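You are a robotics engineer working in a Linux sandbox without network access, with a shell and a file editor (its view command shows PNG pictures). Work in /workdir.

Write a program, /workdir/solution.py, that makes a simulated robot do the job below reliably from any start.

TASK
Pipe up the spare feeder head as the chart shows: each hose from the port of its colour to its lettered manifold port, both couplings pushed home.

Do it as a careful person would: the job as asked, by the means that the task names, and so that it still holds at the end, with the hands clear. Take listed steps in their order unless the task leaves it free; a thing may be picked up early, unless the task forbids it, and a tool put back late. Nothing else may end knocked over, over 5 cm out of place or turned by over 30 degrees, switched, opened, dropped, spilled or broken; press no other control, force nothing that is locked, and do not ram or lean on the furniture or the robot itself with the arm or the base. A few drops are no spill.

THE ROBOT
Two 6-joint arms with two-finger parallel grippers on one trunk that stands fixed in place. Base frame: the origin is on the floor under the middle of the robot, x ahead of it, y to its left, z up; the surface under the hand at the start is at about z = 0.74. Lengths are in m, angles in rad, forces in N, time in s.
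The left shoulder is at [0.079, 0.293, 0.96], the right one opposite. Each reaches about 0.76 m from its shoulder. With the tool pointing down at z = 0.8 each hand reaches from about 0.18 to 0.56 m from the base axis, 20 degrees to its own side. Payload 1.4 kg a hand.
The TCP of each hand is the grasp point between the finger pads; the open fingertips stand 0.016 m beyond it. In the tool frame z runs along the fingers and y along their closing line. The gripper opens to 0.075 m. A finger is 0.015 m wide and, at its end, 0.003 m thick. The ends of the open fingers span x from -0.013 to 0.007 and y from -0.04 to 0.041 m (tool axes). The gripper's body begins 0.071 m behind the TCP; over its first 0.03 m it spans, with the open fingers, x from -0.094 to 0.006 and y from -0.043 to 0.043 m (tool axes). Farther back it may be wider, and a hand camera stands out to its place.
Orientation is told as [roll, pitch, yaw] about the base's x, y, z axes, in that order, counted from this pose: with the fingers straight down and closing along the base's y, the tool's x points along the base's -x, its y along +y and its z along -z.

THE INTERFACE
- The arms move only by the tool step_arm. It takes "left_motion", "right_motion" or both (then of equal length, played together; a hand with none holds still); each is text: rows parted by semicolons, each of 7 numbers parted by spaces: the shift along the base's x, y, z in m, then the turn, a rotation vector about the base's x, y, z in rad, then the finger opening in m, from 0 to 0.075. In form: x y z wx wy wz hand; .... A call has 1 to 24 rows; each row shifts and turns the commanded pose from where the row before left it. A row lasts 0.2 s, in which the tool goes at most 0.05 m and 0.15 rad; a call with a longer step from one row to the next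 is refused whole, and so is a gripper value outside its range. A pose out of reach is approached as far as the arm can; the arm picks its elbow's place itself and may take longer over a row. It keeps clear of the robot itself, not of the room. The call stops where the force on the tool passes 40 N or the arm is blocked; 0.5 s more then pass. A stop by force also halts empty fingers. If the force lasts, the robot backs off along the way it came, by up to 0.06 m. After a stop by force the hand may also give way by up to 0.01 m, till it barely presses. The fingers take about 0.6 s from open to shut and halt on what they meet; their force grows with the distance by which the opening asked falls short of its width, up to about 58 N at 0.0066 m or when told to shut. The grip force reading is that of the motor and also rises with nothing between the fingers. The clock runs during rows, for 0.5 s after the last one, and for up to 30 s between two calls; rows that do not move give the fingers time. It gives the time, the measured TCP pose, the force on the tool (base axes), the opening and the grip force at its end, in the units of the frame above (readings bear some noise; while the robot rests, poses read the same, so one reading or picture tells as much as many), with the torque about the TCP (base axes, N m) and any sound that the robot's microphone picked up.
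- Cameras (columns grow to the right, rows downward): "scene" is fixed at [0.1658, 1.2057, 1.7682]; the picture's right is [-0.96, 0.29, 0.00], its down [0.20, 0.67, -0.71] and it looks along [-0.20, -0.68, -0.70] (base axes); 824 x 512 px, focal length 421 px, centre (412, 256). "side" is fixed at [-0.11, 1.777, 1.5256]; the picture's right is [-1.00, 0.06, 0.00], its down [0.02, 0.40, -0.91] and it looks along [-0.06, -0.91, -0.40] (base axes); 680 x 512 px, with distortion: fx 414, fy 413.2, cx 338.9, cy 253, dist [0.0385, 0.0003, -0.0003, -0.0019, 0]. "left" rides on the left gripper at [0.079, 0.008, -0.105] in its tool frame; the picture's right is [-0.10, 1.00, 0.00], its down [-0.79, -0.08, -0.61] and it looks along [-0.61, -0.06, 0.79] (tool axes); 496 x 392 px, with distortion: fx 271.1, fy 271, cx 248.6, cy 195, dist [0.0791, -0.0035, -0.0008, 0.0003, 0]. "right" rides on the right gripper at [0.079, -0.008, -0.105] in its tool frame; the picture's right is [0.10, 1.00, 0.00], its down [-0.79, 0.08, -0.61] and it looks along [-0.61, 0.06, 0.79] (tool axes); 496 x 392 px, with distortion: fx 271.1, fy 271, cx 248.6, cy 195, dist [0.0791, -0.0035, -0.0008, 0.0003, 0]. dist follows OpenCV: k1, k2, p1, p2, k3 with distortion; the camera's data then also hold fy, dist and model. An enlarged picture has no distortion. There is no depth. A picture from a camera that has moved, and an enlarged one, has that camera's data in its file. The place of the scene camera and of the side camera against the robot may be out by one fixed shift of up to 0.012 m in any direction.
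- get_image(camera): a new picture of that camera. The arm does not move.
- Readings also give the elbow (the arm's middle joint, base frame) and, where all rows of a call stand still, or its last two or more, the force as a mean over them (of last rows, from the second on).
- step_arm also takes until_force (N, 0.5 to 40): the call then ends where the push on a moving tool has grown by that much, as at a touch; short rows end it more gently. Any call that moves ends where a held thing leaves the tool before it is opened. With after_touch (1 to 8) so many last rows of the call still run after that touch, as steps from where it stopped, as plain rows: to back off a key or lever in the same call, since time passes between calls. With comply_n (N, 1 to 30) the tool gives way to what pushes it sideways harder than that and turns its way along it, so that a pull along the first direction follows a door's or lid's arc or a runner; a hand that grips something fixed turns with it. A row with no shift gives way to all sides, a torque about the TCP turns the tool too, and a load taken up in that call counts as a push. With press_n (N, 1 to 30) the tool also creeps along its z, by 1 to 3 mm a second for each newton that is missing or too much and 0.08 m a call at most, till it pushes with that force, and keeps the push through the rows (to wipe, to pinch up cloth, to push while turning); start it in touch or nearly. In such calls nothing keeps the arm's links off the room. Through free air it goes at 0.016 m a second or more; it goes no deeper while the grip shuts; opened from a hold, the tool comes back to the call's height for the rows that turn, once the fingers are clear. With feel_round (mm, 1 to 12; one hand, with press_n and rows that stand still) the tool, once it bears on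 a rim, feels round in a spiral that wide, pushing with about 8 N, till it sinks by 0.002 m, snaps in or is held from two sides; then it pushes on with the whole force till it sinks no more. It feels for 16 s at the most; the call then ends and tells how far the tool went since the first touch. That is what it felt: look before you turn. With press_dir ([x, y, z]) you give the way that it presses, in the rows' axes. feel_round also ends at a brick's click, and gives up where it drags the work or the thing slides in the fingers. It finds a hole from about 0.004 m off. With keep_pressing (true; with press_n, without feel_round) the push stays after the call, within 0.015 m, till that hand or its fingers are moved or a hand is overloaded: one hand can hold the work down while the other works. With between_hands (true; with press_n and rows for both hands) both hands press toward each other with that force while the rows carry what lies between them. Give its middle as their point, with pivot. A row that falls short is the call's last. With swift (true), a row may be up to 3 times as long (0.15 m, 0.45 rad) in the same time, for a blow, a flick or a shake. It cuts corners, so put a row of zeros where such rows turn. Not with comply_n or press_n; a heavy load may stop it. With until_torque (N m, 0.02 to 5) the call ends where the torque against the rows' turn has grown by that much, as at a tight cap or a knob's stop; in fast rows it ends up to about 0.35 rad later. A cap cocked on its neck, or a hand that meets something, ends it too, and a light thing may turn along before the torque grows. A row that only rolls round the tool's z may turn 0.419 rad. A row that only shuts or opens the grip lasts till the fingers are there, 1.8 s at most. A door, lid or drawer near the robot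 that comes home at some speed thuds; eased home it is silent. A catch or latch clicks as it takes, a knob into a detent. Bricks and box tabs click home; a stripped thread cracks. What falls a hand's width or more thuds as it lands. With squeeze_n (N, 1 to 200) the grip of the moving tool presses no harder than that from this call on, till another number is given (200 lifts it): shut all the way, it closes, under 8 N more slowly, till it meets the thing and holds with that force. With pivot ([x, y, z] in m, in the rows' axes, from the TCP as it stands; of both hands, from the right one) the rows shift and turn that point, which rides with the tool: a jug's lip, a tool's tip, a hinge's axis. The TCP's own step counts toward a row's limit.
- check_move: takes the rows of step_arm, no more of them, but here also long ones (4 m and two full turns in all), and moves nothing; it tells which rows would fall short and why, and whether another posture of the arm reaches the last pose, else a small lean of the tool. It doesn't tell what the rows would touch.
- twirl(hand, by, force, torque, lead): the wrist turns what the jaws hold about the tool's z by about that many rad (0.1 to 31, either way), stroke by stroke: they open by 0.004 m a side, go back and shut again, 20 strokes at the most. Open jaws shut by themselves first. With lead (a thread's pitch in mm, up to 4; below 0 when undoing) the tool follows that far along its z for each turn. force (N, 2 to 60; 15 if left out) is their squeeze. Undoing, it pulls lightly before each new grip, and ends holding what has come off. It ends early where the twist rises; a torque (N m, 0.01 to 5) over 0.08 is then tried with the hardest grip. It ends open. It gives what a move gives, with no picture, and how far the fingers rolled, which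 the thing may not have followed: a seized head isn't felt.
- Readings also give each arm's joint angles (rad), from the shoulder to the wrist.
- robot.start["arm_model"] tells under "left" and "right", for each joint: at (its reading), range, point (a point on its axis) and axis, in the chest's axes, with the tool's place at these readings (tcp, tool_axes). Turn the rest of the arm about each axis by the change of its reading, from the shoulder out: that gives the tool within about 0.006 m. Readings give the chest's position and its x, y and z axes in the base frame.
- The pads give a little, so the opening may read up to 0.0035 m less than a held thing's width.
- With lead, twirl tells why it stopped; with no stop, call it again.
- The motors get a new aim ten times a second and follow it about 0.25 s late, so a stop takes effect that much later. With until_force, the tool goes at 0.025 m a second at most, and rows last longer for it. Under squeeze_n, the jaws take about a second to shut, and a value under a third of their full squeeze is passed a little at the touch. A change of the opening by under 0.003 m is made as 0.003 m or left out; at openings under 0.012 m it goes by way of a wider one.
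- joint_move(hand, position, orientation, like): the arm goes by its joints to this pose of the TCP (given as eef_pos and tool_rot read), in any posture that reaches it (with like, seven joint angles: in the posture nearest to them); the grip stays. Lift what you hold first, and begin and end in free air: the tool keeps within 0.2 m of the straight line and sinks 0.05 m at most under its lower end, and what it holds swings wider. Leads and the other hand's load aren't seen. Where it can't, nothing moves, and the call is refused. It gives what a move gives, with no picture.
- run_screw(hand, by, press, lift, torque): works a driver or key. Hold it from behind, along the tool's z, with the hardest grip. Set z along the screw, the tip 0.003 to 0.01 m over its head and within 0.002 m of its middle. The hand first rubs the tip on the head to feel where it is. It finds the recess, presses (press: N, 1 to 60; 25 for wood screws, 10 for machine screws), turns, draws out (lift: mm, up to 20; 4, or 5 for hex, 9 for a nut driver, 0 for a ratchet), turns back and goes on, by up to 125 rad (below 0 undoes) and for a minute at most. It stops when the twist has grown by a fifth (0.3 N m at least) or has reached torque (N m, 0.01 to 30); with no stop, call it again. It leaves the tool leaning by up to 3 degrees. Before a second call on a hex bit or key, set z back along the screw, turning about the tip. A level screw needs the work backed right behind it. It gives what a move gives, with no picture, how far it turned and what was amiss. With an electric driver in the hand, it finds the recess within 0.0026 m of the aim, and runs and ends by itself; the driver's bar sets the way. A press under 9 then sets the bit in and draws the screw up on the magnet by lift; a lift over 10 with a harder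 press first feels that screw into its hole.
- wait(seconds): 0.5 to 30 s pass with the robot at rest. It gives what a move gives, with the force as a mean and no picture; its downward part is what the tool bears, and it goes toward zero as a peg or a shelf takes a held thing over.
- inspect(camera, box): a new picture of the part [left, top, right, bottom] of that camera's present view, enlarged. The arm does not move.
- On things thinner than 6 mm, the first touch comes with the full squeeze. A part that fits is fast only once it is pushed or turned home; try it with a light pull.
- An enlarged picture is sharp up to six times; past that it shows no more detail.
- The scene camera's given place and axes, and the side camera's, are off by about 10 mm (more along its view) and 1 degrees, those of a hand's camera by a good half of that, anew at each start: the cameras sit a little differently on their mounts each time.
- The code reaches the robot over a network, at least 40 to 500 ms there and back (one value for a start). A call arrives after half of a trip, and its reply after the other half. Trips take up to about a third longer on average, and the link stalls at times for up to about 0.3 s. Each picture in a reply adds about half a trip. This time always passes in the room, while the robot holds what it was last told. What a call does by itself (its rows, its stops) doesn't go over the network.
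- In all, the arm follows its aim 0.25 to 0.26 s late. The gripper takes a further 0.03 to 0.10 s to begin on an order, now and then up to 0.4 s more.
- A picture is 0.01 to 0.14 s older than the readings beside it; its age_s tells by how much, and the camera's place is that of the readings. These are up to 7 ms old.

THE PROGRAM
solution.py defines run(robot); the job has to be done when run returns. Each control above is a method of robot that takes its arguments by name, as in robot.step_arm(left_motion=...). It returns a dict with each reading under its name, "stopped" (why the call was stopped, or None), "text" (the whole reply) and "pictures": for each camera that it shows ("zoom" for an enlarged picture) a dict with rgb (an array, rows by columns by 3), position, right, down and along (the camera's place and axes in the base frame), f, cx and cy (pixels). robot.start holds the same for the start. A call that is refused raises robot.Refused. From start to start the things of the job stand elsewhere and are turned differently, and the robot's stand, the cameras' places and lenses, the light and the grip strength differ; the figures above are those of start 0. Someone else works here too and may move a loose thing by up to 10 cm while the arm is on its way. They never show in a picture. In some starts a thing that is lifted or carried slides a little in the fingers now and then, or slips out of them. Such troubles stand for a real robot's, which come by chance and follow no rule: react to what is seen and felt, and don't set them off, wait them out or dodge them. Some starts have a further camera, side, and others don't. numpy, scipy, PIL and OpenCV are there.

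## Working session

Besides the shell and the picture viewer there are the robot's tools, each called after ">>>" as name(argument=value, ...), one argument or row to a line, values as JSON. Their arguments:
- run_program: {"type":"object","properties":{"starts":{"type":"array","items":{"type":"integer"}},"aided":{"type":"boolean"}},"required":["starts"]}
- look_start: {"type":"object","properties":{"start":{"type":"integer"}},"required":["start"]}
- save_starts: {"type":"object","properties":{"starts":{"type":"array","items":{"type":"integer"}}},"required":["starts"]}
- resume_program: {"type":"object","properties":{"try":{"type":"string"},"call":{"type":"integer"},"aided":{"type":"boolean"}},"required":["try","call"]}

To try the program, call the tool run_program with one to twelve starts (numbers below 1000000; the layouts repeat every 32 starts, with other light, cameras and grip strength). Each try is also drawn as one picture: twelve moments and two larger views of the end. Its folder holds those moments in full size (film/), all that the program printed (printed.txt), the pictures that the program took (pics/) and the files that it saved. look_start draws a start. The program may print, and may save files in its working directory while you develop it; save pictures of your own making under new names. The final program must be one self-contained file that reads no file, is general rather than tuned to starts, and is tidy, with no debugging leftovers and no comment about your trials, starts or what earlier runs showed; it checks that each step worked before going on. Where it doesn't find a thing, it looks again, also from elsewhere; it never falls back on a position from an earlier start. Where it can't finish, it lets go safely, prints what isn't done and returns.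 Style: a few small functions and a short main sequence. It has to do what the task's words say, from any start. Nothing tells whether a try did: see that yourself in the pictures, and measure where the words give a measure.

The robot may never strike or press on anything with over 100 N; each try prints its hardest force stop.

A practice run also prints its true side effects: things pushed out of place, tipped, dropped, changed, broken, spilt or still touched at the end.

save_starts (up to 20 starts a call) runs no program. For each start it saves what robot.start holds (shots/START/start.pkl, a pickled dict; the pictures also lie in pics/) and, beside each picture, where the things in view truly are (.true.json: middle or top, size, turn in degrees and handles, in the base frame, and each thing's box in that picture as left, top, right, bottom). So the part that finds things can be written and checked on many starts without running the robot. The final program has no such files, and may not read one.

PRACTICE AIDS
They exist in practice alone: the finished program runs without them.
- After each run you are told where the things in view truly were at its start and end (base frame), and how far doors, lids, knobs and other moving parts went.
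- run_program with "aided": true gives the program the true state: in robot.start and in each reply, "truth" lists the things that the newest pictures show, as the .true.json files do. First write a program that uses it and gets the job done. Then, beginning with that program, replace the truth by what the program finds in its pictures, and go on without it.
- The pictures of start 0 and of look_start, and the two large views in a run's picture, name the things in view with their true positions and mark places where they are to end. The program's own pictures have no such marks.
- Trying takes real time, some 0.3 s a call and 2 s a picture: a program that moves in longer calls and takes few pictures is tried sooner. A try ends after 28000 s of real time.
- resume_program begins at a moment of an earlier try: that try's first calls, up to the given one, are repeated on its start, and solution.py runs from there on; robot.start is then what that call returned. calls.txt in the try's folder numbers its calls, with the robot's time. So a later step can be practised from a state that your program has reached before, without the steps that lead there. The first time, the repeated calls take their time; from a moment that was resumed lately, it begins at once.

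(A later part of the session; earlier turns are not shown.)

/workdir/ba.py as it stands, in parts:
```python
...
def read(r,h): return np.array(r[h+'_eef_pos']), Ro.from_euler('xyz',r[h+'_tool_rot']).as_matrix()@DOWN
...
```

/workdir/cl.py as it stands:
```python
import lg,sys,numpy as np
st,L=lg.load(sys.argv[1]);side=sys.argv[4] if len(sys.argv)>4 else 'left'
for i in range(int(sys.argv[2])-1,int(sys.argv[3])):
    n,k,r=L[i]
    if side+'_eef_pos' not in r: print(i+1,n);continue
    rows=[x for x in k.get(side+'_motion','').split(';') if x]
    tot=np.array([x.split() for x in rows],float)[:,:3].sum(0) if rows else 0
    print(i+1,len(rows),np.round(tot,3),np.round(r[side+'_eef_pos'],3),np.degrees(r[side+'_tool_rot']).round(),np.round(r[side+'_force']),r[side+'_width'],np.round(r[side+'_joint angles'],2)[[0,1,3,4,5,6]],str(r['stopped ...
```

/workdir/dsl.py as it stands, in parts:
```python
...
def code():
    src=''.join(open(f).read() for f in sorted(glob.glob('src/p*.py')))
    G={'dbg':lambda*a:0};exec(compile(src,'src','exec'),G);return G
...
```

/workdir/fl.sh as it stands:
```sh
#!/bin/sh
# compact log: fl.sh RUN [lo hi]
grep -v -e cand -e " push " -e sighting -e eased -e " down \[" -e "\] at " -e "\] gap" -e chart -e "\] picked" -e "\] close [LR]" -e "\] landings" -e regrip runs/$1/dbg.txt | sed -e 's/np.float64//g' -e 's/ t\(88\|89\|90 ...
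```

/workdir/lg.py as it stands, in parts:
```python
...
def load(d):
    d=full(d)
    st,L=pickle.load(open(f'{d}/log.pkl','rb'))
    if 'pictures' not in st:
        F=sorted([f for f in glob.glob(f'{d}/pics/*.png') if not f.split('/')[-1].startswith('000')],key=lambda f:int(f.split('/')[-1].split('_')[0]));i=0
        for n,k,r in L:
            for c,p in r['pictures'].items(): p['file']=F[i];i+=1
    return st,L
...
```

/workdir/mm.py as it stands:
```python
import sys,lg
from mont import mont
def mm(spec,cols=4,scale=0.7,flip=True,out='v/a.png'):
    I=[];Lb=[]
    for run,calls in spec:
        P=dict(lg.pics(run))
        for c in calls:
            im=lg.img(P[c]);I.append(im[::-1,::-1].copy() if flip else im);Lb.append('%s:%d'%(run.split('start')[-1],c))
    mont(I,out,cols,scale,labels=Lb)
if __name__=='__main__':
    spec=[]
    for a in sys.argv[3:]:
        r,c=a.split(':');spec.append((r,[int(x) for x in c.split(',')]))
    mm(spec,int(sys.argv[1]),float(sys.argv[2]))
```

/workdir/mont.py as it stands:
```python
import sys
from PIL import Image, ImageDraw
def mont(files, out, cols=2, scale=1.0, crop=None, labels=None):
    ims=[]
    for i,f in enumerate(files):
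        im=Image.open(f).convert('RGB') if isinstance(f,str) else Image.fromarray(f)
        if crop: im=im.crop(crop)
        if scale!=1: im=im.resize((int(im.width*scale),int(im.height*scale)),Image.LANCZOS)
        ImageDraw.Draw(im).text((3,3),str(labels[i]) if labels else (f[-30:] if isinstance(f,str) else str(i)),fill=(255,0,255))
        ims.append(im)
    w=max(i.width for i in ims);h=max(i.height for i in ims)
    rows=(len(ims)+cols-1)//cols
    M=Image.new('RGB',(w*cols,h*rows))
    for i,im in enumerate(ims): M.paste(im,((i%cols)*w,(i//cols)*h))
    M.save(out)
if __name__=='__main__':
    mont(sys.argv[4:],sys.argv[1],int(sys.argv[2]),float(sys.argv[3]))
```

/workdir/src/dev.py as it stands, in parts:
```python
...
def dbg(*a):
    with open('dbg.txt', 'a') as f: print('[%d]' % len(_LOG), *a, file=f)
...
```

View /workdir/v/a.png

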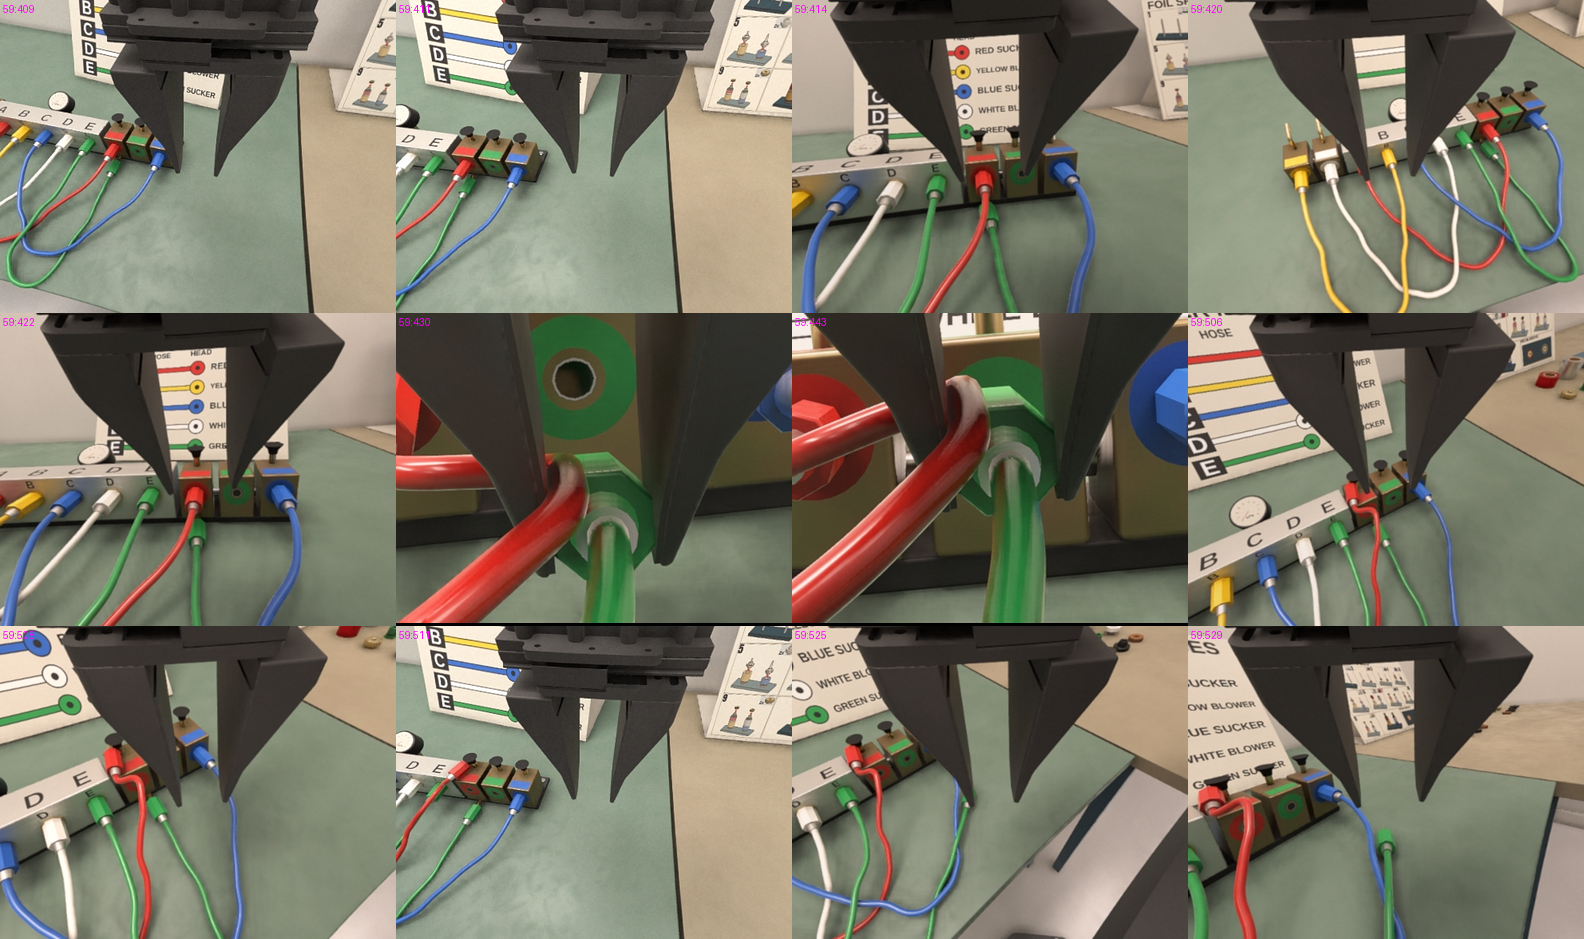

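```bash
cd /workdir && python sm.py 031 | cut -c1-110 | grep -v -e "S@" -e "W@" -e "Y@"; cat > t50.py <<'EOF'
"""where the free end was found after the first plug, relative to the port (from dbg)"""
import sys,re,glob,numpy as np,lite,dsl
G=dsl.code()
for run in sys.argv[1:]:
    rows=[]
    for d in sorted(glob.glob('runs/%s_start*'%run)):
        L=open(d+'/dbg.txt').read().split('\n')
        for i,l in enumerate(L):
            m=re.match(r'\[(\d+)\] spread (\S+) \[\s*(\S+)\s+(\S+)\s*\]',l)
            if not m: continue
            s=float(m[2]);spot=np.array([float(m[3]),float(m[4])])
            prev=next(x for x in L[i::-1] if ' close ' in x);side=int(re.search(r'side([+-]1)',prev)[1])
            col=next(x for x in L[i::-1] if ' find ' in x).split()[2]
            port=spot-[-0.06-0.04*s,side*(0.125+0.075*s)]
            got=None;k=0
            for x in L[i+1:]:
                if ' set down' in x or ' unplugged' in x: break
                if ' find ' in x:
                    k+=1
                    mm=re.search(r' [LR] c(\S+) s(\S+) \[\s*(\S+)\s+(\S+)\s*\] h(\S+)',x)
                    if mm:
                        h=float(mm[5]);p=np.array([float(mm[3]),float(mm[4])])+(float(mm[2])-0.014)*np.array([np.cos(np.radians(h)),np.sin(np.radians(h))])
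                        got=(p[0]-port[0],(p[1]-port[1])*side,h*side,'PLUG' in x);break
            rows.append((d.split('start')[1],m[1],col,s,side,got,k))
    print(run)
    for col in ('red','white','yellow','blue','green'):
        for side in (-1,1):
            R=[r for r in rows if r[2]==col and r[4]==side]
            if R: print(' ',col,side,' '.join('%s(%.1f:%s)'%(r[0],r[3],'%d,%d,%d'%(r[5][0]*100,r[5][1]*100,r[5][2]) if r[5] else '?') for r in R))
EOF
python t50.py 031 033
```

```text
031_start17 
  R@51  P.* ? P.*
  B@291  l54v l90v P.* ? P.*
  G@381  l90v ? l54v P/.* ? P/.....v P/.....v P.....v P.....gvg Uv P.* P.....  end@900 3601 cpu 118
031_start20 
  R@51  l90v P/v P.* P.*
  B@395  l72v P.* ? P/.*
  G@469  l25v P.* l54v P/.*
031_start23 
  R@51  P.* P.*
  B@259  l90v P.* Pv P.*
  G@346  l25v P.* l54v P.*g
031_start25 
  R@51  P.* P.*
  B@261  l72v P.* P.*
  G@336  P..* ? ? P/.v P/.g*g
031_start28 
  R@51  l90v P.* P.*
  B@289  l90x l54v P.* P.*
  G@372  l54v P.* l25x l54v P.*g
031_start29 
  R@51  P.* P.*
  B@277  l72v P.* P.*
  G@352  l54v P.* P.*g
031_start31 
  R@51  l162~ ? ? ? ? ? ? ? ?
  B@224  l72x l108x l108v l72v P.* P.*
  G@333  l108v P.* P.*
  R@407  l54~ l54v l90v l108v P.* P/x P/x l54v P.vg Uv P.v P~ l90~ r25v P.* P/.*g
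031_start34 
  R@52  l108v l54v P.* P.*
  B@287  P.* ? P/.*
  G@347  l25v P.* P.*g
031_start36 
  R@52  P.* P.*
  B@371  l72v P.* P.*
  G@444  l54v P.* ? ? l72V l72v l25/v P.*g
  R@628  ? ? ?g Uv P.* P/.*g
031_start38 
  R@53  l162v P.* P.*
  B@328  l72v P.* P.*
  G@402  l126v P/.* P/.*g
031_start43 
  R@57  P.* P.*
  B@277  l72v P.* P.*
  G@352  l108v P.* P.*g
031_start47 
  R@51  l144v P.* ? ? l54v ? P.*
  B@577  P.* ? P.*
  G@637  l54v P.* P....*g
031
  red -1 17(0.8:-11,15,50) 20(0.8:?) 20(1.0:-4,13,46) 23(0.8:-8,16,44) 29(0.8:-8,16,40) 31(1.0:-9,20,62) 31(0.8:?) 31(1.0:-15,21,118) 34(0.8:-8,15,40) 36(0.8:-11,19,20) 43(0.8:-8,15,42) 47(0.8:-2,-4,-2)
  red 1 25(0.8:-7,14,40) 28(0.8:-10,17,54) 36(0.8:-3,6,1) 38(0.8:-3,13,33)
  white -1 31(0.8:-8,15,39)
  white 1 17(1.0:-10,17,49) 20(1.0:?) 20(0.8:-10,17,50) 23(1.0:-10,17,50) 25(1.0:-9,16,42) 28(1.0:-10,17,50) 29(1.0:-9,16,50) 34(1.0:-4,9,20) 36(1.0:-10,17,50) 38(1.0:-10,17,49) 43(1.0:-7,14,34) 47(1.0:-11,18,52)
  yellow -1 47(0.8:-2,10,19) 47(1.0:-14,23,62)
  yellow 1 17(0.8:-8,15,36) 20(0.8:?) 23(0.8:-11,17,45) 25(0.8:-8,15,42) 28(0.8:-8,14,36) 29(0.8:-5,11,31) 31(0.8:-7,11,22) 34(0.8:-7,14,40) 36(0.8:-8,15,41) 38(0.8:-10,18,54) 43(0.8:-11,17,49) 47(0.8:?) 47(1.0:?)
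  blue -1 17(1.0:-13,14,52) 20(1.0:-12,14,40) 23(1.0:-8,16,43) 25(1.0:-12,18,59) 28(1.0:-11,18,55) 29(1.0:-7,16,40) 31(0.8:-7,14,40) 34(1.0:-8,15,43) 36(1.0:-9,15,44) 38(1.0:-11,18,55) 43(1.0:-9,18,53) 47(1.0:-10,16,47)
  green -1 17(1.0:-10,15,45) 17(0.8:-11,17,58) 20(1.0:-2,7,5) 23(1.0:-6,16,33) 25(1.0:-6,12,28) 28(1.0:-4,12,20) 29(1.0:-8,16,44) 31(1.0:-8,16,50) 34(1.0:-10,17,47) 36(1.0:-2,2,-13) 38(1.0:-9,16,50) 43(1.0:-10,18,58) 47(1.0:-9,16,46)
033
  red -1 49(0.8:-10,14,44) 50(0.8:-10,21,64) 51(0.8:-10,18,54) 55(0.8:-9,16,45) 56(0.8:-4,9,15) 59(0.8:?) 59(1.0:?) 59(0.5:-7,17,14)
  red 1 48(0.8:-8,15,40) 52(0.8:-3,14,40) 53(0.8:-8,15,44) 54(0.8:-4,-1,-20) 54(1.0:-6,15,92) 54(0.5:-1,13,58) 57(0.8:-8,15,42) 58(0.8:-8,15,40) 59(0.8:-8,16,44)
  white 1 48(1.0:-10,16,50) 49(1.0:-9,15,41) 50(1.0:-9,16,47) 51(1.0:-10,16,50) 52(1.0:-10,17,48) 53(1.0:-9,15,49) 54(1.0:-10,15,50) 55(1.0:-9,16,50) 56(1.0:-10,18,50) 57(1.0:-9,16,49) 58(1.0:-9,16,43) 59(1.0:-9,15,43)
  yellow 1 48(0.8:-9,15,40) 49(0.8:-8,15,40) 50(0.8:-9,14,41) 51(0.8:-8,14,37) 52(0.8:-15,23,93) 53(0.8:-8,15,40) 54(0.8:-8,15,44) 55(0.8:-10,15,42) 56(0.8:-8,15,43) 57(0.8:-6,24,50) 58(0.8:-7,24,41) 59(0.8:-8,16,40)
  blue -1 48(1.0:-9,16,45) 49(1.0:?) 49(0.8:-7,15,50) 50(1.0:-7,11,17) 51(1.0:-6,11,30) 51(0.8:-9,18,32) 51(1.0:?) 52(1.0:-10,14,45) 53(1.0:-6,17,22) 54(1.0:-8,15,40) 55(1.0:-9,28,63) 56(1.0:-9,18,44) 57(1.0:-9,15,47) 58(1.0:-8,13,40) 59(1.0:-10,16,50)
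  green -1 48(1.0:-2,6,0) 49(1.0:-5,12,32) 49(0.8:-10,20,56) 50(1.0:-10,17,51) 51(1.0:-11,18,55) 52(1.0:-8,16,52) 53(1.0:-10,17,50) 54(1.0:?) 54(0.8:-9,19,64) 55(1.0:-2,7,-1) 55(0.8:-7,16,41) 56(1.0:-7,16,49) 57(1.0:-10,17,49) 58(1.0:-11,17,52) 59(1.0:-3,4,0)
```

```bash
cd /workdir && ./fl.sh 033_start49 300 345 | grep -e find -e spread; ./fl.sh 033_start54 580 650 | grep -e find -e spread; ./fl.sh 033_start55 400 470; python mm.py 4 0.8 033_start59:634,680,727,776 033_start51:334,346,366,813
```

```text
[305] spread 1.0 [.3752 -.0205]
[329] find blue None 
[331] find blue None 
[334] find blue None 
[591] find green L c.00 s.025 [.414 -.151] h-7 -1 PLUG 
[598] spread 1.0 [.3636 -.1207]
[624] find green None 
[628] find green None 
[631] find green None 
[643] find green L c.00 s.025 [.408 .429] h-28 -1 PLUG 
[650] spread .75 [.3733 -.1018]
[404] spread 1.0 [.3633 -.1736]
[411] sight fit .62 hold [-2.2 -.1 -.8 -1.2 .2 .4]
[411] ring .74 [-1.1 0 .8]
[430] find green L c1.06 s.072 [.381 -.049] h1 +1 
[433] a [-0 0 0.] [0 0.]
[438] spot [-.16 -.31 -.03] -76.0 .32
[440] set down True .0053 None 
[444] find green L c1.97 s.072 [.36 -.089] h-41 +1 
[446] a [-0 -0 -0.] [0 .3]
[451] spot [-.06 -.31 -.03] -46.0 .42
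[453] set down False .0 None 
[457] find green None 
[459] find green None 
[462] find green None 
[467] drawn .016 pop None
[467] unplugged .016 pop None
[467] spot [-.05 .28 -.03] -16.0 .91
```

View /workdir/v/a.png

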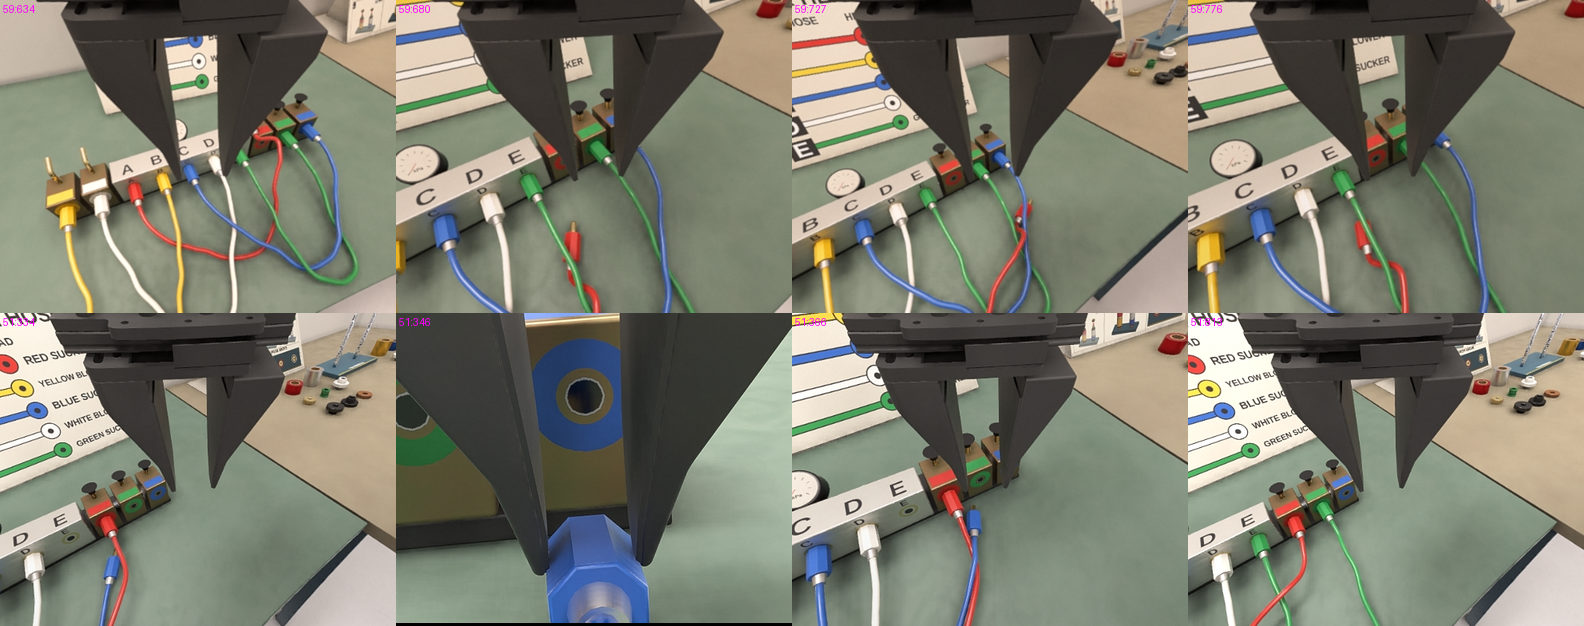

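```bash
cd /workdir && cat > t51.py <<'EOF'
"""grasps: clutter, width, and what followed"""
import sys,re,glob,numpy as np
W=[];out=[]
for run in sys.argv[1:]:
    for d in sorted(glob.glob('runs/%s_start*'%run)):
        L=open(d+'/dbg.txt').read().split('\n')
        for i,l in enumerate(L):
            m=re.match(r'\[(\d+)\] aside \[(.*)\] \[(.*)\]',l)
            if not m: continue
            cl=np.array(m[3].split(),float);aside=np.abs(np.array(m[2].split(),float)).max()>0
            close=next(x for x in L[i::-1] if ' close ' in x);f=next(x for x in L[i::-1] if ' find ' in x)
            anch='[-1, 1]' in f and not any(' landings' in x for x in L[max(0,L.index(f)-12):i] if x[:6]>=f[:6][:0] and L.index(x)>max([k for k in range(i) if re.search(' (eased|set down|bad width|close None)',L[k])],default=0))
            s=float(re.search(r' s(0\.\d+)',close)[1]);ev=''
            for x in L[i+1:]:
                if ' find ' in x or ' secured' in x or ' landings' in x: break
                if ' picked' in x: w=float(x.split()[2]);ev+='w%.1f '%(w*1000)
                if ' bad width' in x: ev+='X%.1f '%(float(x.split()[3])*1000)
                if ' sight ' in x: ev+='.'
                if 'SNAP' in x: ev+='*'
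                if ' set down' in x: ev+='v' if 'True' in x[:22] else 'V'
                if 'pop' in x: ev+='!'
            if s>0.03 and 'w' in ev: W.append((round(w*1000,1),anch))
            if anch and (cl.max()>0.25 or s>0.03 or ev.count('.')>2 or '*' not in ev): out.append('%s:%s %s s%d %s%s %s'%(d[5:].replace('_start','-'),m[1],f.split()[2][0],s*1000,cl,'/'*int(aside),ev))
print(np.unique([w for w,a in W if not a],return_counts=True));print(sorted(w for w,a in W if a))
for k in range(0,len(out),2): print('%-60s'%out[k],*out[k+1:k+2])
EOF
python t51.py 030 031 033
```

```text
(array([3.8, 3.9, 4.1, 4.2, 4.3, 4.4, 4.5, 4.6, 4.7, 4.8, 4.9, 5. , 5.1,
       5.2, 5.3, 5.4, 5.5]), array([ 1,  1,  1,  3,  3,  5, 11, 10,  7, 20, 19, 10,  9,  1,  3,  1,  2]))
[3.4, 4.1, 4.5, 4.7, 4.8, 4.8, 4.8, 4.9, 4.9, 5.0, 5.0, 5.0, 5.0, 5.0, 5.0, 5.1, 5.2, 5.3, 5.3, 5.3, 5.3, 5.4, 5.4, 6.8, 7.0, 8.2, 8.4]
031-17:458 g s25 [0.  1.5]/ w16.0 .....v                     031-17:536 g s25 [0.  0.9]/ w16.0 .....v
031-17:616 g s25 [0. 0.] w17.0 .....v                        031-17:695 g s25 [0. 0.] w16.6 .....v!!
031-17:836 g s25 [0. 0.] w16.6 .....                         031-20:444 b s25 [0.  0.4]/ w15.9 .*
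031-20:518 g s54 [0. 0.] w5.4 v                              031-20:530 g s25 [0.  1.7]/ w16.8 .*
031-23:307 b s25 [0. 0.] w16.8 v                             031-23:397 g s54 [0. 0.] w4.8 v
031-25:387 g s25 [1.1 0. ]/ w15.6 .v                         031-25:403 g s25 [0. 1.]/ w15.6 .*
031-28:172 w s25 [0. 0.] w16.2 .v                            031-28:420 g s25 [0.5 0. ] X33.8 
031-28:430 g s54 [0.5 0. ] w4.7 v                            031-29:239 y s72 [1.1 0. ] w4.1 v
031-31:489 r s25 [0.2 0.8]/ X0.0                             031-31:500 r s25 [0.2 1. ]/ X0.0 
031-31:511 r s54 [0. 0.] w3.4 v                              031-31:523 r s25 [1.2 1.1] w15.9 .v!!
031-31:633 r s25 [2.3 0. ]/ w16.4 .*                         031-34:192 w s25 [0.  0.1] w16.5 v
031-34:206 w s25 [0.9 0. ]/ w16.0 .*                         031-34:321 b s25 [0.  0.4]/ w16.2 .*
031-36:496 g s72 [0.  0.2] w5.4 V                            031-36:509 g s72 [0. 0.] w5.3 v
031-36:521 g s25 [0.  0.9]/ w16.0 v                          031-36:676 r s25 [0.  0.8]/ w16.8 .*
031-38:451 g s25 [0.  1.2]/ w16.0 .*                         031-43:151 w s25 [1.4 0. ]/ w14.1 V
031-43:164 w s25 [1.8 0. ]/ w16.3 v                          031-47:103 r s54 [0.3 0. ] w5.1 v
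031-47:462 y s72 [0.  1.3] w4.8 v                            031-47:475 y s72 [0. 0.] w7.0 v
031-47:550 y s25 [0.  0.8]/ w16.0 .*                         031-47:686 g s25 [0. 0.] w16.0 ....*
033-48:84 r s25 [0. 0.] w16.0 ..*                            033-48:171 w s25 [0. 0.] w16.0 ..*
033-48:411 g s72 [0. 0.] w5.0 v                              033-48:430 g s25 [0.  1.3]/ w15.7 v
033-48:442 g s25 [0.  0.5]/ w17.1 .*                         033-49:86 r s25 [0. 0.] w16.0 ..*
033-49:180 w s25 [0.3 0. ]/ w16.7 .*                         033-49:378 b s25 [0.  0.2] w16.2 ..*
033-49:472 g s54 [0. 0.] w4.9 v                              033-49:484 g s25 [0.  1.5]/ w16.2 .v
033-49:500 g s72 [0.9 0. ] w6.8 V                            033-49:513 g s25 [0.  0.8]/ w15.6 .v!!
033-50:145 r s25 [0. 0.] w16.1 ..*                           033-50:385 b s25 [0.5 0. ]/ w15.9 .*
033-50:460 g s25 [0. 0.] w15.9 ..*                           033-51:97 r s25 [0. 0.] w17.0 ..*
033-51:336 b s25 [0. 0.] w15.6 .v                            033-51:355 b s25 [0.  0.5]/ X8.6 
033-51:374 b s72 [0.9 0. ] w8.2 V                            033-51:603 r s54 [0.  0.4] w4.9 v
033-51:620 r s25 [0.9 0.5]/ w17.1 v                          033-51:633 r s25 [1.8 0. ]/ w16.1 .*
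033-51:740 b s54 [1.1 0. ] X0.0                              033-51:751 b s54 [1.4 0. ] w4.5 v
033-51:764 b s25 [0.3 0.6]/ X33.4 !!                         033-52:373 b s25 [0. 0.] w15.8 ..*
033-52:445 g s25 [0. 0.] w16.5 ..*                           033-53:442 g s25 [0. 0.] w16.4 ..*
033-54:100 r s54 [0. 0.] w5.3 v                              033-54:112 r s72 [0.  0.1] w5.0 v
033-54:128 r s25 [0.8 0.4]/ X4.2                             033-54:140 r s72 [0. 0.] w5.0 v!!
033-54:195 r s54 [0.  0.2] w5.2 v                            033-54:208 r s54 [0.  0.1] w5.0 v
033-54:221 r s54 [0. 0.] w4.8 v                              033-54:236 r s25 [0. 0.] w15.9 v!!
033-54:294 r s72 [0. 0.] w5.0 v                              033-54:311 r s25 [0.  0.4]/ w16.2 .*
033-54:522 b s25 [0. 0.] w16.5 ..*                           033-54:679 g s25 [0. 0.] w15.9 ..*
033-55:84 r s25 [0. 0.] w16.0 ..*                            033-55:342 b s25 [0.  0.5]/ w16.7 .*
033-55:433 g s72 [0. 0.] w5.3 v                              033-55:446 g s72 [0.  0.3] w8.4 V
033-55:511 g s25 [0.  0.6]/ w16.3 ..*                        033-56:336 b s25 [0. 0.] w16.1 ..*
033-56:428 g s25 [0.  1.2]/ w16.1 ..*                        033-57:160 w s25 [0. 0.] w15.9 ..*
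033-57:245 y s25 [0.1 0.6]/ w16.5 .*                         033-57:383 g s25 [0. 0.] w15.9 ..*
033-58:237 y s25 [0.3 0. ]/ w16.0 .*                         033-58:323 b s25 [0.  1.2]/ w16.0 .*
033-59:84 r s25 [0. 0.] w15.8 ..*                            033-59:422 g s25 [0.1 1.4] w15.8 .....V
033-59:514 g s72 [0. 0.] w5.0 v                              033-59:529 g s25 [0. 2.]/ w16.7 .!.*
033-59:782 r s25 [1.6 0. ]/ X33.8                            033-59:794 r s54 [0.  0.6] w5.3 V
033-59:807 r s25 [0.6 0. ]/ X8.4                             033-59:818 r s25 [0.6 0.5] w16.1 .!.*
```

```bash
cd /workdir && sed -n '/^\[8[4-9]\]/p;/^\[9[0-9]\]/p;/^\[10[0-9]\]/p' runs/033_start48/dbg.txt | cut -c1-130; python cl.py 033_start48 89 108 | cut -c1-130; cat > t52.py <<'EOF'
import sys,re,glob,numpy as np
for run in sys.argv[1:]:
    R=[]
    for d in sorted(glob.glob('runs/%s_start*'%run)):
        L=open(d+'/dbg.txt').read().split('\n');first=False;n=0
        for i,l in enumerate(L):
            if ' picked' in l: first=False;n=0
            if ' spread ' in l: first=True
            if ' sight ' in l:
                n+=1;ats=[];res=None
                for x in L[i+1:]:
                    if '] at ' in x: ats.append(np.array(re.search(r'at \[(.*?)\]',x)[1].split(),float))
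                    if ' eased' in x: res=float(x.split()[-1]);break
                    if ' find ' in x or ' spot ' in x: break
                if res is not None: R.append((first,n,res>2.5,len(ats),*ats[0],*ats[-1]))
    R=np.array(R,float)
    for f in (1,0):
        for ok in (1,0):
            S=R[(R[:,0]==f)&(R[:,1]==1)&(R[:,2]==ok)]
            if len(S): print(run,'first' if f else 'second','ok' if ok else 'miss',len(S),'n',S[:,3].mean().round(1),S[:,4:].mean(0).round(1),S[:,7:].std(0).round(1))
EOF
python t52.py 031 033
```

```text
[84] near 1.25 0.79 [1. 0. 2.]
[84] close L c0.00 s0.025 [0.387 0.126] h42 z[ 0.5 -0. ] side-1 PLUG
[84] aside [-0.  0.  0.] [0. 0.]
[87] down [1.1 0.9 1.7 0.2 0.1 0. ] [-0.1 -1.1  1.7] True
[89] picked 0.016 
[93] sight fit 0.69 hold [-1.6  0.3 -1.9  0.7 -1.6 -1.5]
[93] ring 0.78 [ 0.7 -2.1  1. ]
[95] at [-2.4 -1.   1.8] 
[96] push 0 tip [-2.4 -0.9 -0.1] depth -2.4 [-1.4 -0.4  1.3] True 
[97] push 3 tip [-1.4 -1.2  0.8] depth -2.2 [-3.  -0.7  1.6] True 
[98] push 6 tip [-0.6 -0.9  1.4] depth -2.2 [-7.   1.1 -2.6] True 
[99] push 9 tip [ 0.2 -0.7  1.9] depth -2.3 [-8.8 -0.2  2. ] True 
[100] push 12 tip [ 1.4 -0.7  3. ] depth -1.9 [-11.7   1.   -4.5] True 
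[101] eased [-1.5 -0.8  0.4] in 0.4
[102] drawn 0.016  None
[104] sight fit 0.70 hold [-0.8  0.4 -1.9  0.4 -1.6 -1.1]
[104] ring 0.73 [1.4 0.1 0.4]
[106] at [-6.   1.3  2.2] 
[107] push 0 tip [-3.5  1.   2.9] depth -3.5 [-1.3  0.   0.5] True 
[108] push 0 tip [-2.1  0.6  1.8] depth -2.1 [-1.8 -0.8  0.2] True 
[109] push 3 tip [0.2 0.4 2.1] depth -0.6 [-2.6 -0.2 -1.2] True 
89 2 [0. 0. 0.] [0.38  0.133 0.755] [  2. -30.  42.] [ 1. -0.  3.] 0.016 [0.6  0.62 2.   0.44 2.08 1.33]  
90 24 [0.038 0.081 0.031] [0.417 0.213 0.786] [  0. -28.   1.] [ 1. -0.  0.] 0.016 [0.27 0.4  2.22 0.06 1.7  0.25]  
91 3 [-0.     0.    -0.003] [0.417 0.213 0.783] [  0. -28.   1.] [1. 0. 1.] 0.016 [0.27 0.41 2.22 0.04 1.7  0.25]  
92 6 [-0.013  0.001 -0.   ] [0.404 0.214 0.781] [  0. -28.   0.] [ 0.  0. -1.] 0.016 [0.27 0.38 2.28 0.01 1.7  0.24]  
93 inspect
94 7 [ 0.022 -0.002  0.002] [0.426 0.213 0.784] [ -0. -30.  -1.] [-2. -0.  0.] 0.016 [ 0.26  0.42  2.23 -0.01  1.69  0.22]  
95 7 [ 0.006 -0.001 -0.001] [0.433 0.211 0.784] [ -0. -30.  -1.] [-2.  0. -1.] 0.016 [0.26 0.44 2.19 0.   1.69 0.21]  
96 1 [ 0.002 -0.    -0.   ] [0.433 0.211 0.782] [  0. -29.  -1.] [-1. -0.  1.] 0.016 [0.26 0.45 2.18 0.01 1.69 0.21]  
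97 2 [ 0.013 -0.002  0.006] [0.434 0.211 0.783] [  0. -30.  -1.] [-3. -1.  2.] 0.016 [0.26 0.45 2.18 0.01 1.69 0.21]  
98 2 [ 0.013 -0.002  0.007] [0.435 0.211 0.784] [  0. -30.  -1.] [-7.  1. -3.] 0.016 [0.26 0.45 2.18 0.02 1.69 0.21]  
99 2 [ 0.013 -0.001  0.007] [0.436 0.211 0.784] [  0. -30.  -1.] [-9. -0.  2.] 0.016 [0.26 0.44 2.18 0.   1.69 0.21]  
100 2 [ 0.012 -0.001  0.009] [0.437 0.211 0.785] [  0. -30.  -1.] [-12.   1.  -4.] 0.016 [0.26 0.44 2.18 0.01 1.69 0.21]  
101 5 [-0.052  0.006 -0.028] [0.432 0.211 0.782] [  0. -29.  -2.] [-2. -1.  0.] 0.016 [0.26 0.44 2.19 0.01 1.69 0.2 ]  
102 11 [-0.05   0.001  0.   ] [0.383 0.212 0.781] [  0. -29.  -2.] [ 0. -1. -1.] 0.016 [ 0.3   0.31  2.4  -0.07  1.71  0.24]  
103 7 [ 0.02   0.002 -0.001] [0.406 0.214 0.784] [ -0. -30.  -1.] [-1. -0.  0.] 0.016 [ 0.28  0.36  2.32 -0.05  1.7   0.23]  
104 inspect
105 7 [0.022 0.001 0.   ] [0.427 0.215 0.783] [  0. -29.  -1.] [-0. -0.  0.] 0.016 [0.26 0.42 2.22 0.   1.69 0.21]  
106 7 [ 0.006 -0.     0.001] [0.431 0.215 0.784] [  0. -30.  -1.] [-1. -1.  0.] 0.016 [0.25 0.43 2.2  0.   1.69 0.21]  
107 1 [ 0.002 -0.     0.   ] [0.434 0.215 0.784] [ -0. -30.  -1.] [-1.  0.  0.] 0.016 [0.25 0.44 2.19 0.01 1.68 0.2 ]  
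108 1 [ 0.003 -0.     0.   ] [0.435 0.215 0.784] [ -0. -29.  -1.] [-2. -1.  0.] 0.016 [0.25 0.45 2.18 0.02 1.68 0.2 ]  
031 first ok 63 n 1.0 [-4.1 -0.2  1.1 -4.1 -0.2  1.1] [0.8 0.8 0.7]
031 first miss 1 n 1.0 [-4.9 -0.7  0.8 -4.9 -0.7  0.8] [0. 0. 0.]
031 second ok 58 n 1.0 [-4.   0.1  0.9 -4.   0.1  0.9] [0.8 0.6 0.7]
031 second miss 6 n 1.0 [-8.2 -0.5 -0.8 -8.2 -0.5 -0.8] [0.8 1.  1. ]
033 first ok 70 n 1.1 [-4.2 -0.1  0.8 -3.9 -0.2  1. ] [0.9 0.6 0.6]
033 first miss 1 n 1.0 [-4.  -1.2  0.5 -4.  -1.2  0.5] [0. 0. 0.]
033 second ok 41 n 1.1 [-3.9  0.4  1.3 -3.9  0.3  1.2] [0.6 0.6 0.5]
033 second miss 22 n 1.4 [-3.8  0.3  1.7 -3.6 -0.2  1.2] [0.7 0.5 0.8]
```

```bash
cd /workdir && cat > zs.py <<'EOF'
"""first zoom after these calls, with the close look before"""
import sys,lg
from mm import mm
spec=[]
for a in sys.argv[3:]:
    r,c=a.split(':');r=r.replace('-','_start');c=int(c);st,L=lg.load(r)
    z=next(i+1 for i in range(c,len(L)) if L[i][0]=='inspect')
    spec.append((r,[c,z]))
mm(spec,int(sys.argv[1]),float(sys.argv[2]))
EOF
python zs.py 6 0.56 031-31:523 033-49:484 033-49:513 033-59:529 033-59:818 031-25:387 033-55:511 033-56:428 031-17:458 031-20:530 033-51:633 033-48:442
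```

```text
(no output)
```

View /workdir/v/a.png

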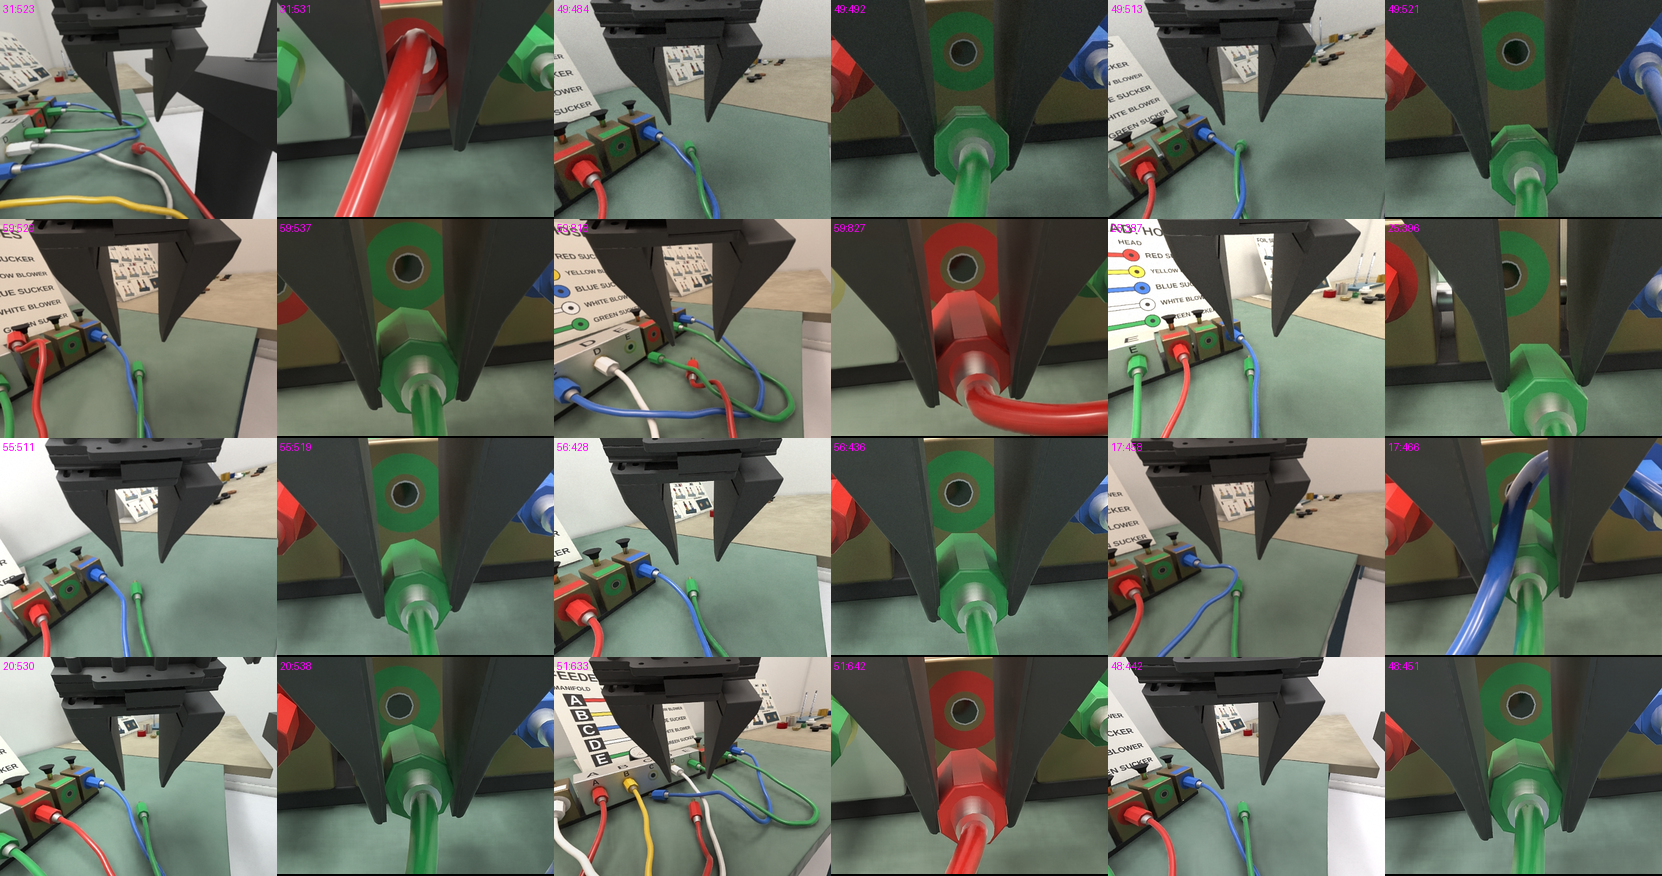

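```bash
cd /workdir && cat > t53.py <<'EOF'
"""relocations of an anchored end: spot and where it was found, in the head's frame relative to the first port"""
import sys,re,glob,numpy as np,lite,dsl
G=dsl.code();PY=G['PORT_Y']
for run in sys.argv[1:]:
    for d in sorted(glob.glob('runs/%s_start*'%run)):
        L=open(d+'/dbg.txt').read().split('\n');port=None
        for i,l in enumerate(L):
            m=re.match(r'\[(\d+)\] spread (\S+) \[\s*(\S+)\s+(\S+)\s*\]',l)
            if m:
                s=float(m[2]);prev=next(x for x in L[i::-1] if ' close ' in x);side=int(re.search(r'side([+-]1)',prev)[1])
                col=next(x for x in L[i::-1] if ' find ' in x).split()[2]
                port=np.array([float(m[3]),float(m[4])])-[-0.06-0.04*s,side*(0.125+0.075*s)]
                py=PY[{'red':(2,7),'white':(1,5),'yellow':(0,3),'blue':(4,9),'green':(6,8)}[col][side>0]]
            if ' landings' in l or ' unplugged' in l or ' secured' in l: port=None
            m=re.match(r'\[(\d+)\] spot \[\s*(\S+)\s+(\S+).*\] (\S+) (\S+)',l)
            if m and port is not None:
                cl=next(x for x in L[i::-1] if ' close ' in x);held=re.search(r' ([LR]) c\S+ s(\S+)',cl)
                ok=next((x for x in L[i:] if ' set down' in x),'')[:22];got='?'
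                for x in L[i+1:]:
                    if ' unplugged' in x or ' spot' in x: break
                    mm=re.search(r'find .* [LR] c(\S+) s(\S+) \[\s*(\S+)\s+(\S+)\s*\] h(\S+)',x)
                    if mm:
                        h=float(mm[5]);p=np.array([float(mm[3]),float(mm[4])])+(float(mm[2])+0.004)*np.array([np.cos(np.radians(h)),np.sin(np.radians(h))])
                        got='%3d,%3d,%3d %s c%s'%((p[0]-port[0])*100,(p[1]-port[1])*side*100,h*side,'P' if 'PLUG' in x else '-',mm[1]);break
                print('%s:%s %s %s%d %s  %3d,%3d,%3d c%s -> %s'%(d[5:].replace('_start','-'),m[1],col[0],held[1],float(held[2])*1000,'v' if 'True' in ok else 'V',float(m[2])*100,(float(m[3])-py)*side*100,float(m[4])*side,m[5],got))
EOF
python t53.py 030 031 033
```

```text
031-17:529 g L25 v  -16, 22, 75 c0.17 ->  -7, 17, 49 P c0.14
031-17:609 g L25 v  -14, 16, 60 c0.38 -> -13, 16, 68 P c0.00
031-17:688 g L25 v  -10, 22, 45 c0.41 -> -10, 21, 60 P c0.00
031-17:788 g L25 v  -16, 22, 75 c0.57 -> ?
031-20:78 r L25 v   -2,-19, 15 c0.13 ->   1,-20, 30 P c0.00
031-20:194 w L25 v   -8,-21,  0 c0.41 -> -11,-21,-10 - c1.30
031-20:523 g L54 v  -16, 18, 60 c0.22 -> -10, 14, 61 P c0.17
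031-23:312 b L25 v  -16, 22, 76 c0.27 -> -15, 21, 73 P c0.00
031-23:402 g L54 v  -16, 22, 76 c0.31 -> -15, 21, 72 P c0.01
031-25:396 g L25 v  -16, 22, 74 c0.16 -> -10, 16, 54 P c0.31
031-28:180 w L25 v  -16, 22, 74 c0.15 -> -15, 21, 70 P c0.00
031-28:435 g L54 v  -16, 22, 76 c0.17 ->  -8, 17, 53 P c0.02
031-29:244 y L72 v  -12, 21, 46 c0.01 -> -12, 20, 56 P c0.01
031-31:516 r L54 v  -16, 10, 61 c0.81 -> -17, 14, 96 P c0.04
031-31:531 r L25 v  -16, 18, 61 c1.02 -> ?
031-31:559 r L25 v  -11, 38,-29 c0.76 -> -12, 45,-30 P c1.12
031-34:197 w L25 v  -16, 22, 76 c0.23 ->  -9, 17, 48 P c0.14
031-36:501 g L72 V  -16, 22, 76 c0.37 ->   0,  3, -7 - c1.16
031-36:514 g L72 v   -6, 22, 46 c0.41 ->  -4, 17, 40 - c1.85
031-36:526 g L25 v  -10, 18, 16 c0.6 -> -10, 18, 55 P c0.00
031-43:156 w L25 V  -16, 22, 58 c0.12 ->  -6, 14, 37 P c1.09
031-43:169 w L25 v  -14, 16, 43 c0.2 -> -10, 15, 51 P c0.00
031-47:108 r L54 v   -8,  8, 15 c0.0 -> -15, -9,-48 P c0.00
031-47:305 y L25 v   -8, 11,-15 c0.79 ->  -9, 11,-29 P c0.00
031-47:326 y L25 v  -14,-45,-75 c1.03 ->  -5,-39,-76 - c1.30
031-47:467 y L72 v  -16,  5, 75 c0.92 ->   0,  1, 26 - c1.44
031-47:480 y L72 v  -16, 22, 75 c0.9 -> ?
033-48:416 g L72 v  -16, 22, 76 c0.17 ->  -6, 16, 48 P c0.77
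033-48:435 g L25 v  -14, 16, 46 c0.24 -> -10, 14, 60 P c0.00
033-49:477 g L54 v  -16, 22, 75 c0.17 ->  -4, 18, 49 P c0.58
033-49:492 g L25 v  -10, 22, 45 c0.41 ->  -4, 17, 40 - c1.30
033-49:505 g L72 V  -16, 16, 75 c0.42 ->  -5, 17, 40 P c1.16
033-49:521 g L25 v  -16, 22, 75 c0.57 -> ?
033-51:346 b L25 v  -12, 22, 47 c0.42 ->  -3, 16, 27 - c2.46
033-51:379 b L72 V  -14, 16, 62 c0.52 -> ?
033-54:105 r L54 v   -8,  8, 16 c0.0 ->  -2, 15, 71 - c1.14
033-54:117 r L72 v  -12, 22, 61 c0.08 -> -18, -2,-142 P c0.62
033-54:145 r L72 v   -6, 22, 61 c0.14 -> ?
033-54:200 r L54 v  -12, 14, 46 c0.09 -> -10, 19,100 - c1.09
033-54:213 r L54 v   -6, 14, 31 c0.17 ->  -8, 19, 89 - c1.04
033-54:226 r L54 v  -10,  8, 16 c0.4 -> -16, 19,110 - c1.10
033-54:241 r R25 v  -12, 14, 46 c0.49 -> ?
033-54:299 r L72 v  -14,  6,-74 c0.84 ->  -2, 14, 31 P c0.00
033-55:438 g L72 v  -16, 22, 76 c0.32 ->  -4, 16, 41 - c1.97
033-55:451 g L72 V   -6, 22, 46 c0.42 -> ?
033-59:500 g L25 V  -16, 22, 59 c0.08 ->  -1,  5,  0 - c1.00
033-59:519 g L72 v  -16, 16, 59 c0.28 -> -10, 14, 46 P c0.75
033-59:799 r L54 V  -14, 16, 44 c1.02 ->  -8, 21, 49 P c0.19
```

```bash
cd /workdir && for a in 59:680 59:682 59:684 59:727 59:729 59:776 59:409 59:416 51:366 51:368 51:385 51:387 51:813 49:329 49:331 54:624 54:628 55:457; do grep "^\[${a#*:}\] cand" runs/033_start${a%:*}/dbg.txt | sed "s/^/${a%:*}/" | cut -c1-100; done; grep -h "picked 0.01" runs/03[013]_start*/dbg.txt | awk '{print $3}' | sort | uniq -c | tr '\n' ' '; python mm.py 4 0.8 033_start49:329,331 033_start54:624,628 033_start55:457 033_start51:385,815 033_start53:111
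```

```text
59[680] cand red [0.4072 0.0189] -26.0 0.97 0.68 [3, 1]
59[680] cand red [0.4073 0.0183] -27.0 0.94 0.67 [3, 1]
59[682] cand red [0.4071 0.0164] -29.0 1.04 0.64 [3, 1]
59[682] cand red [0.4073 0.0168] -27.0 1.06 0.65 [3, 1]
49[331] cand blue [0.4357 0.1551] 8.0 0.79 0.63 [28, 1]
      1 0.0141       1 0.0144       1 0.0147       8 0.0156       9 0.0157      22 0.0158      46 0.0159     118 0.016      45 0.0161      17 0.0162       9 0.0163       8 0.0164       9 0.0165       6 0.0166       6 0.0167       6 0.0168       2 0.0169       2 0.017       2 0.0171 
```

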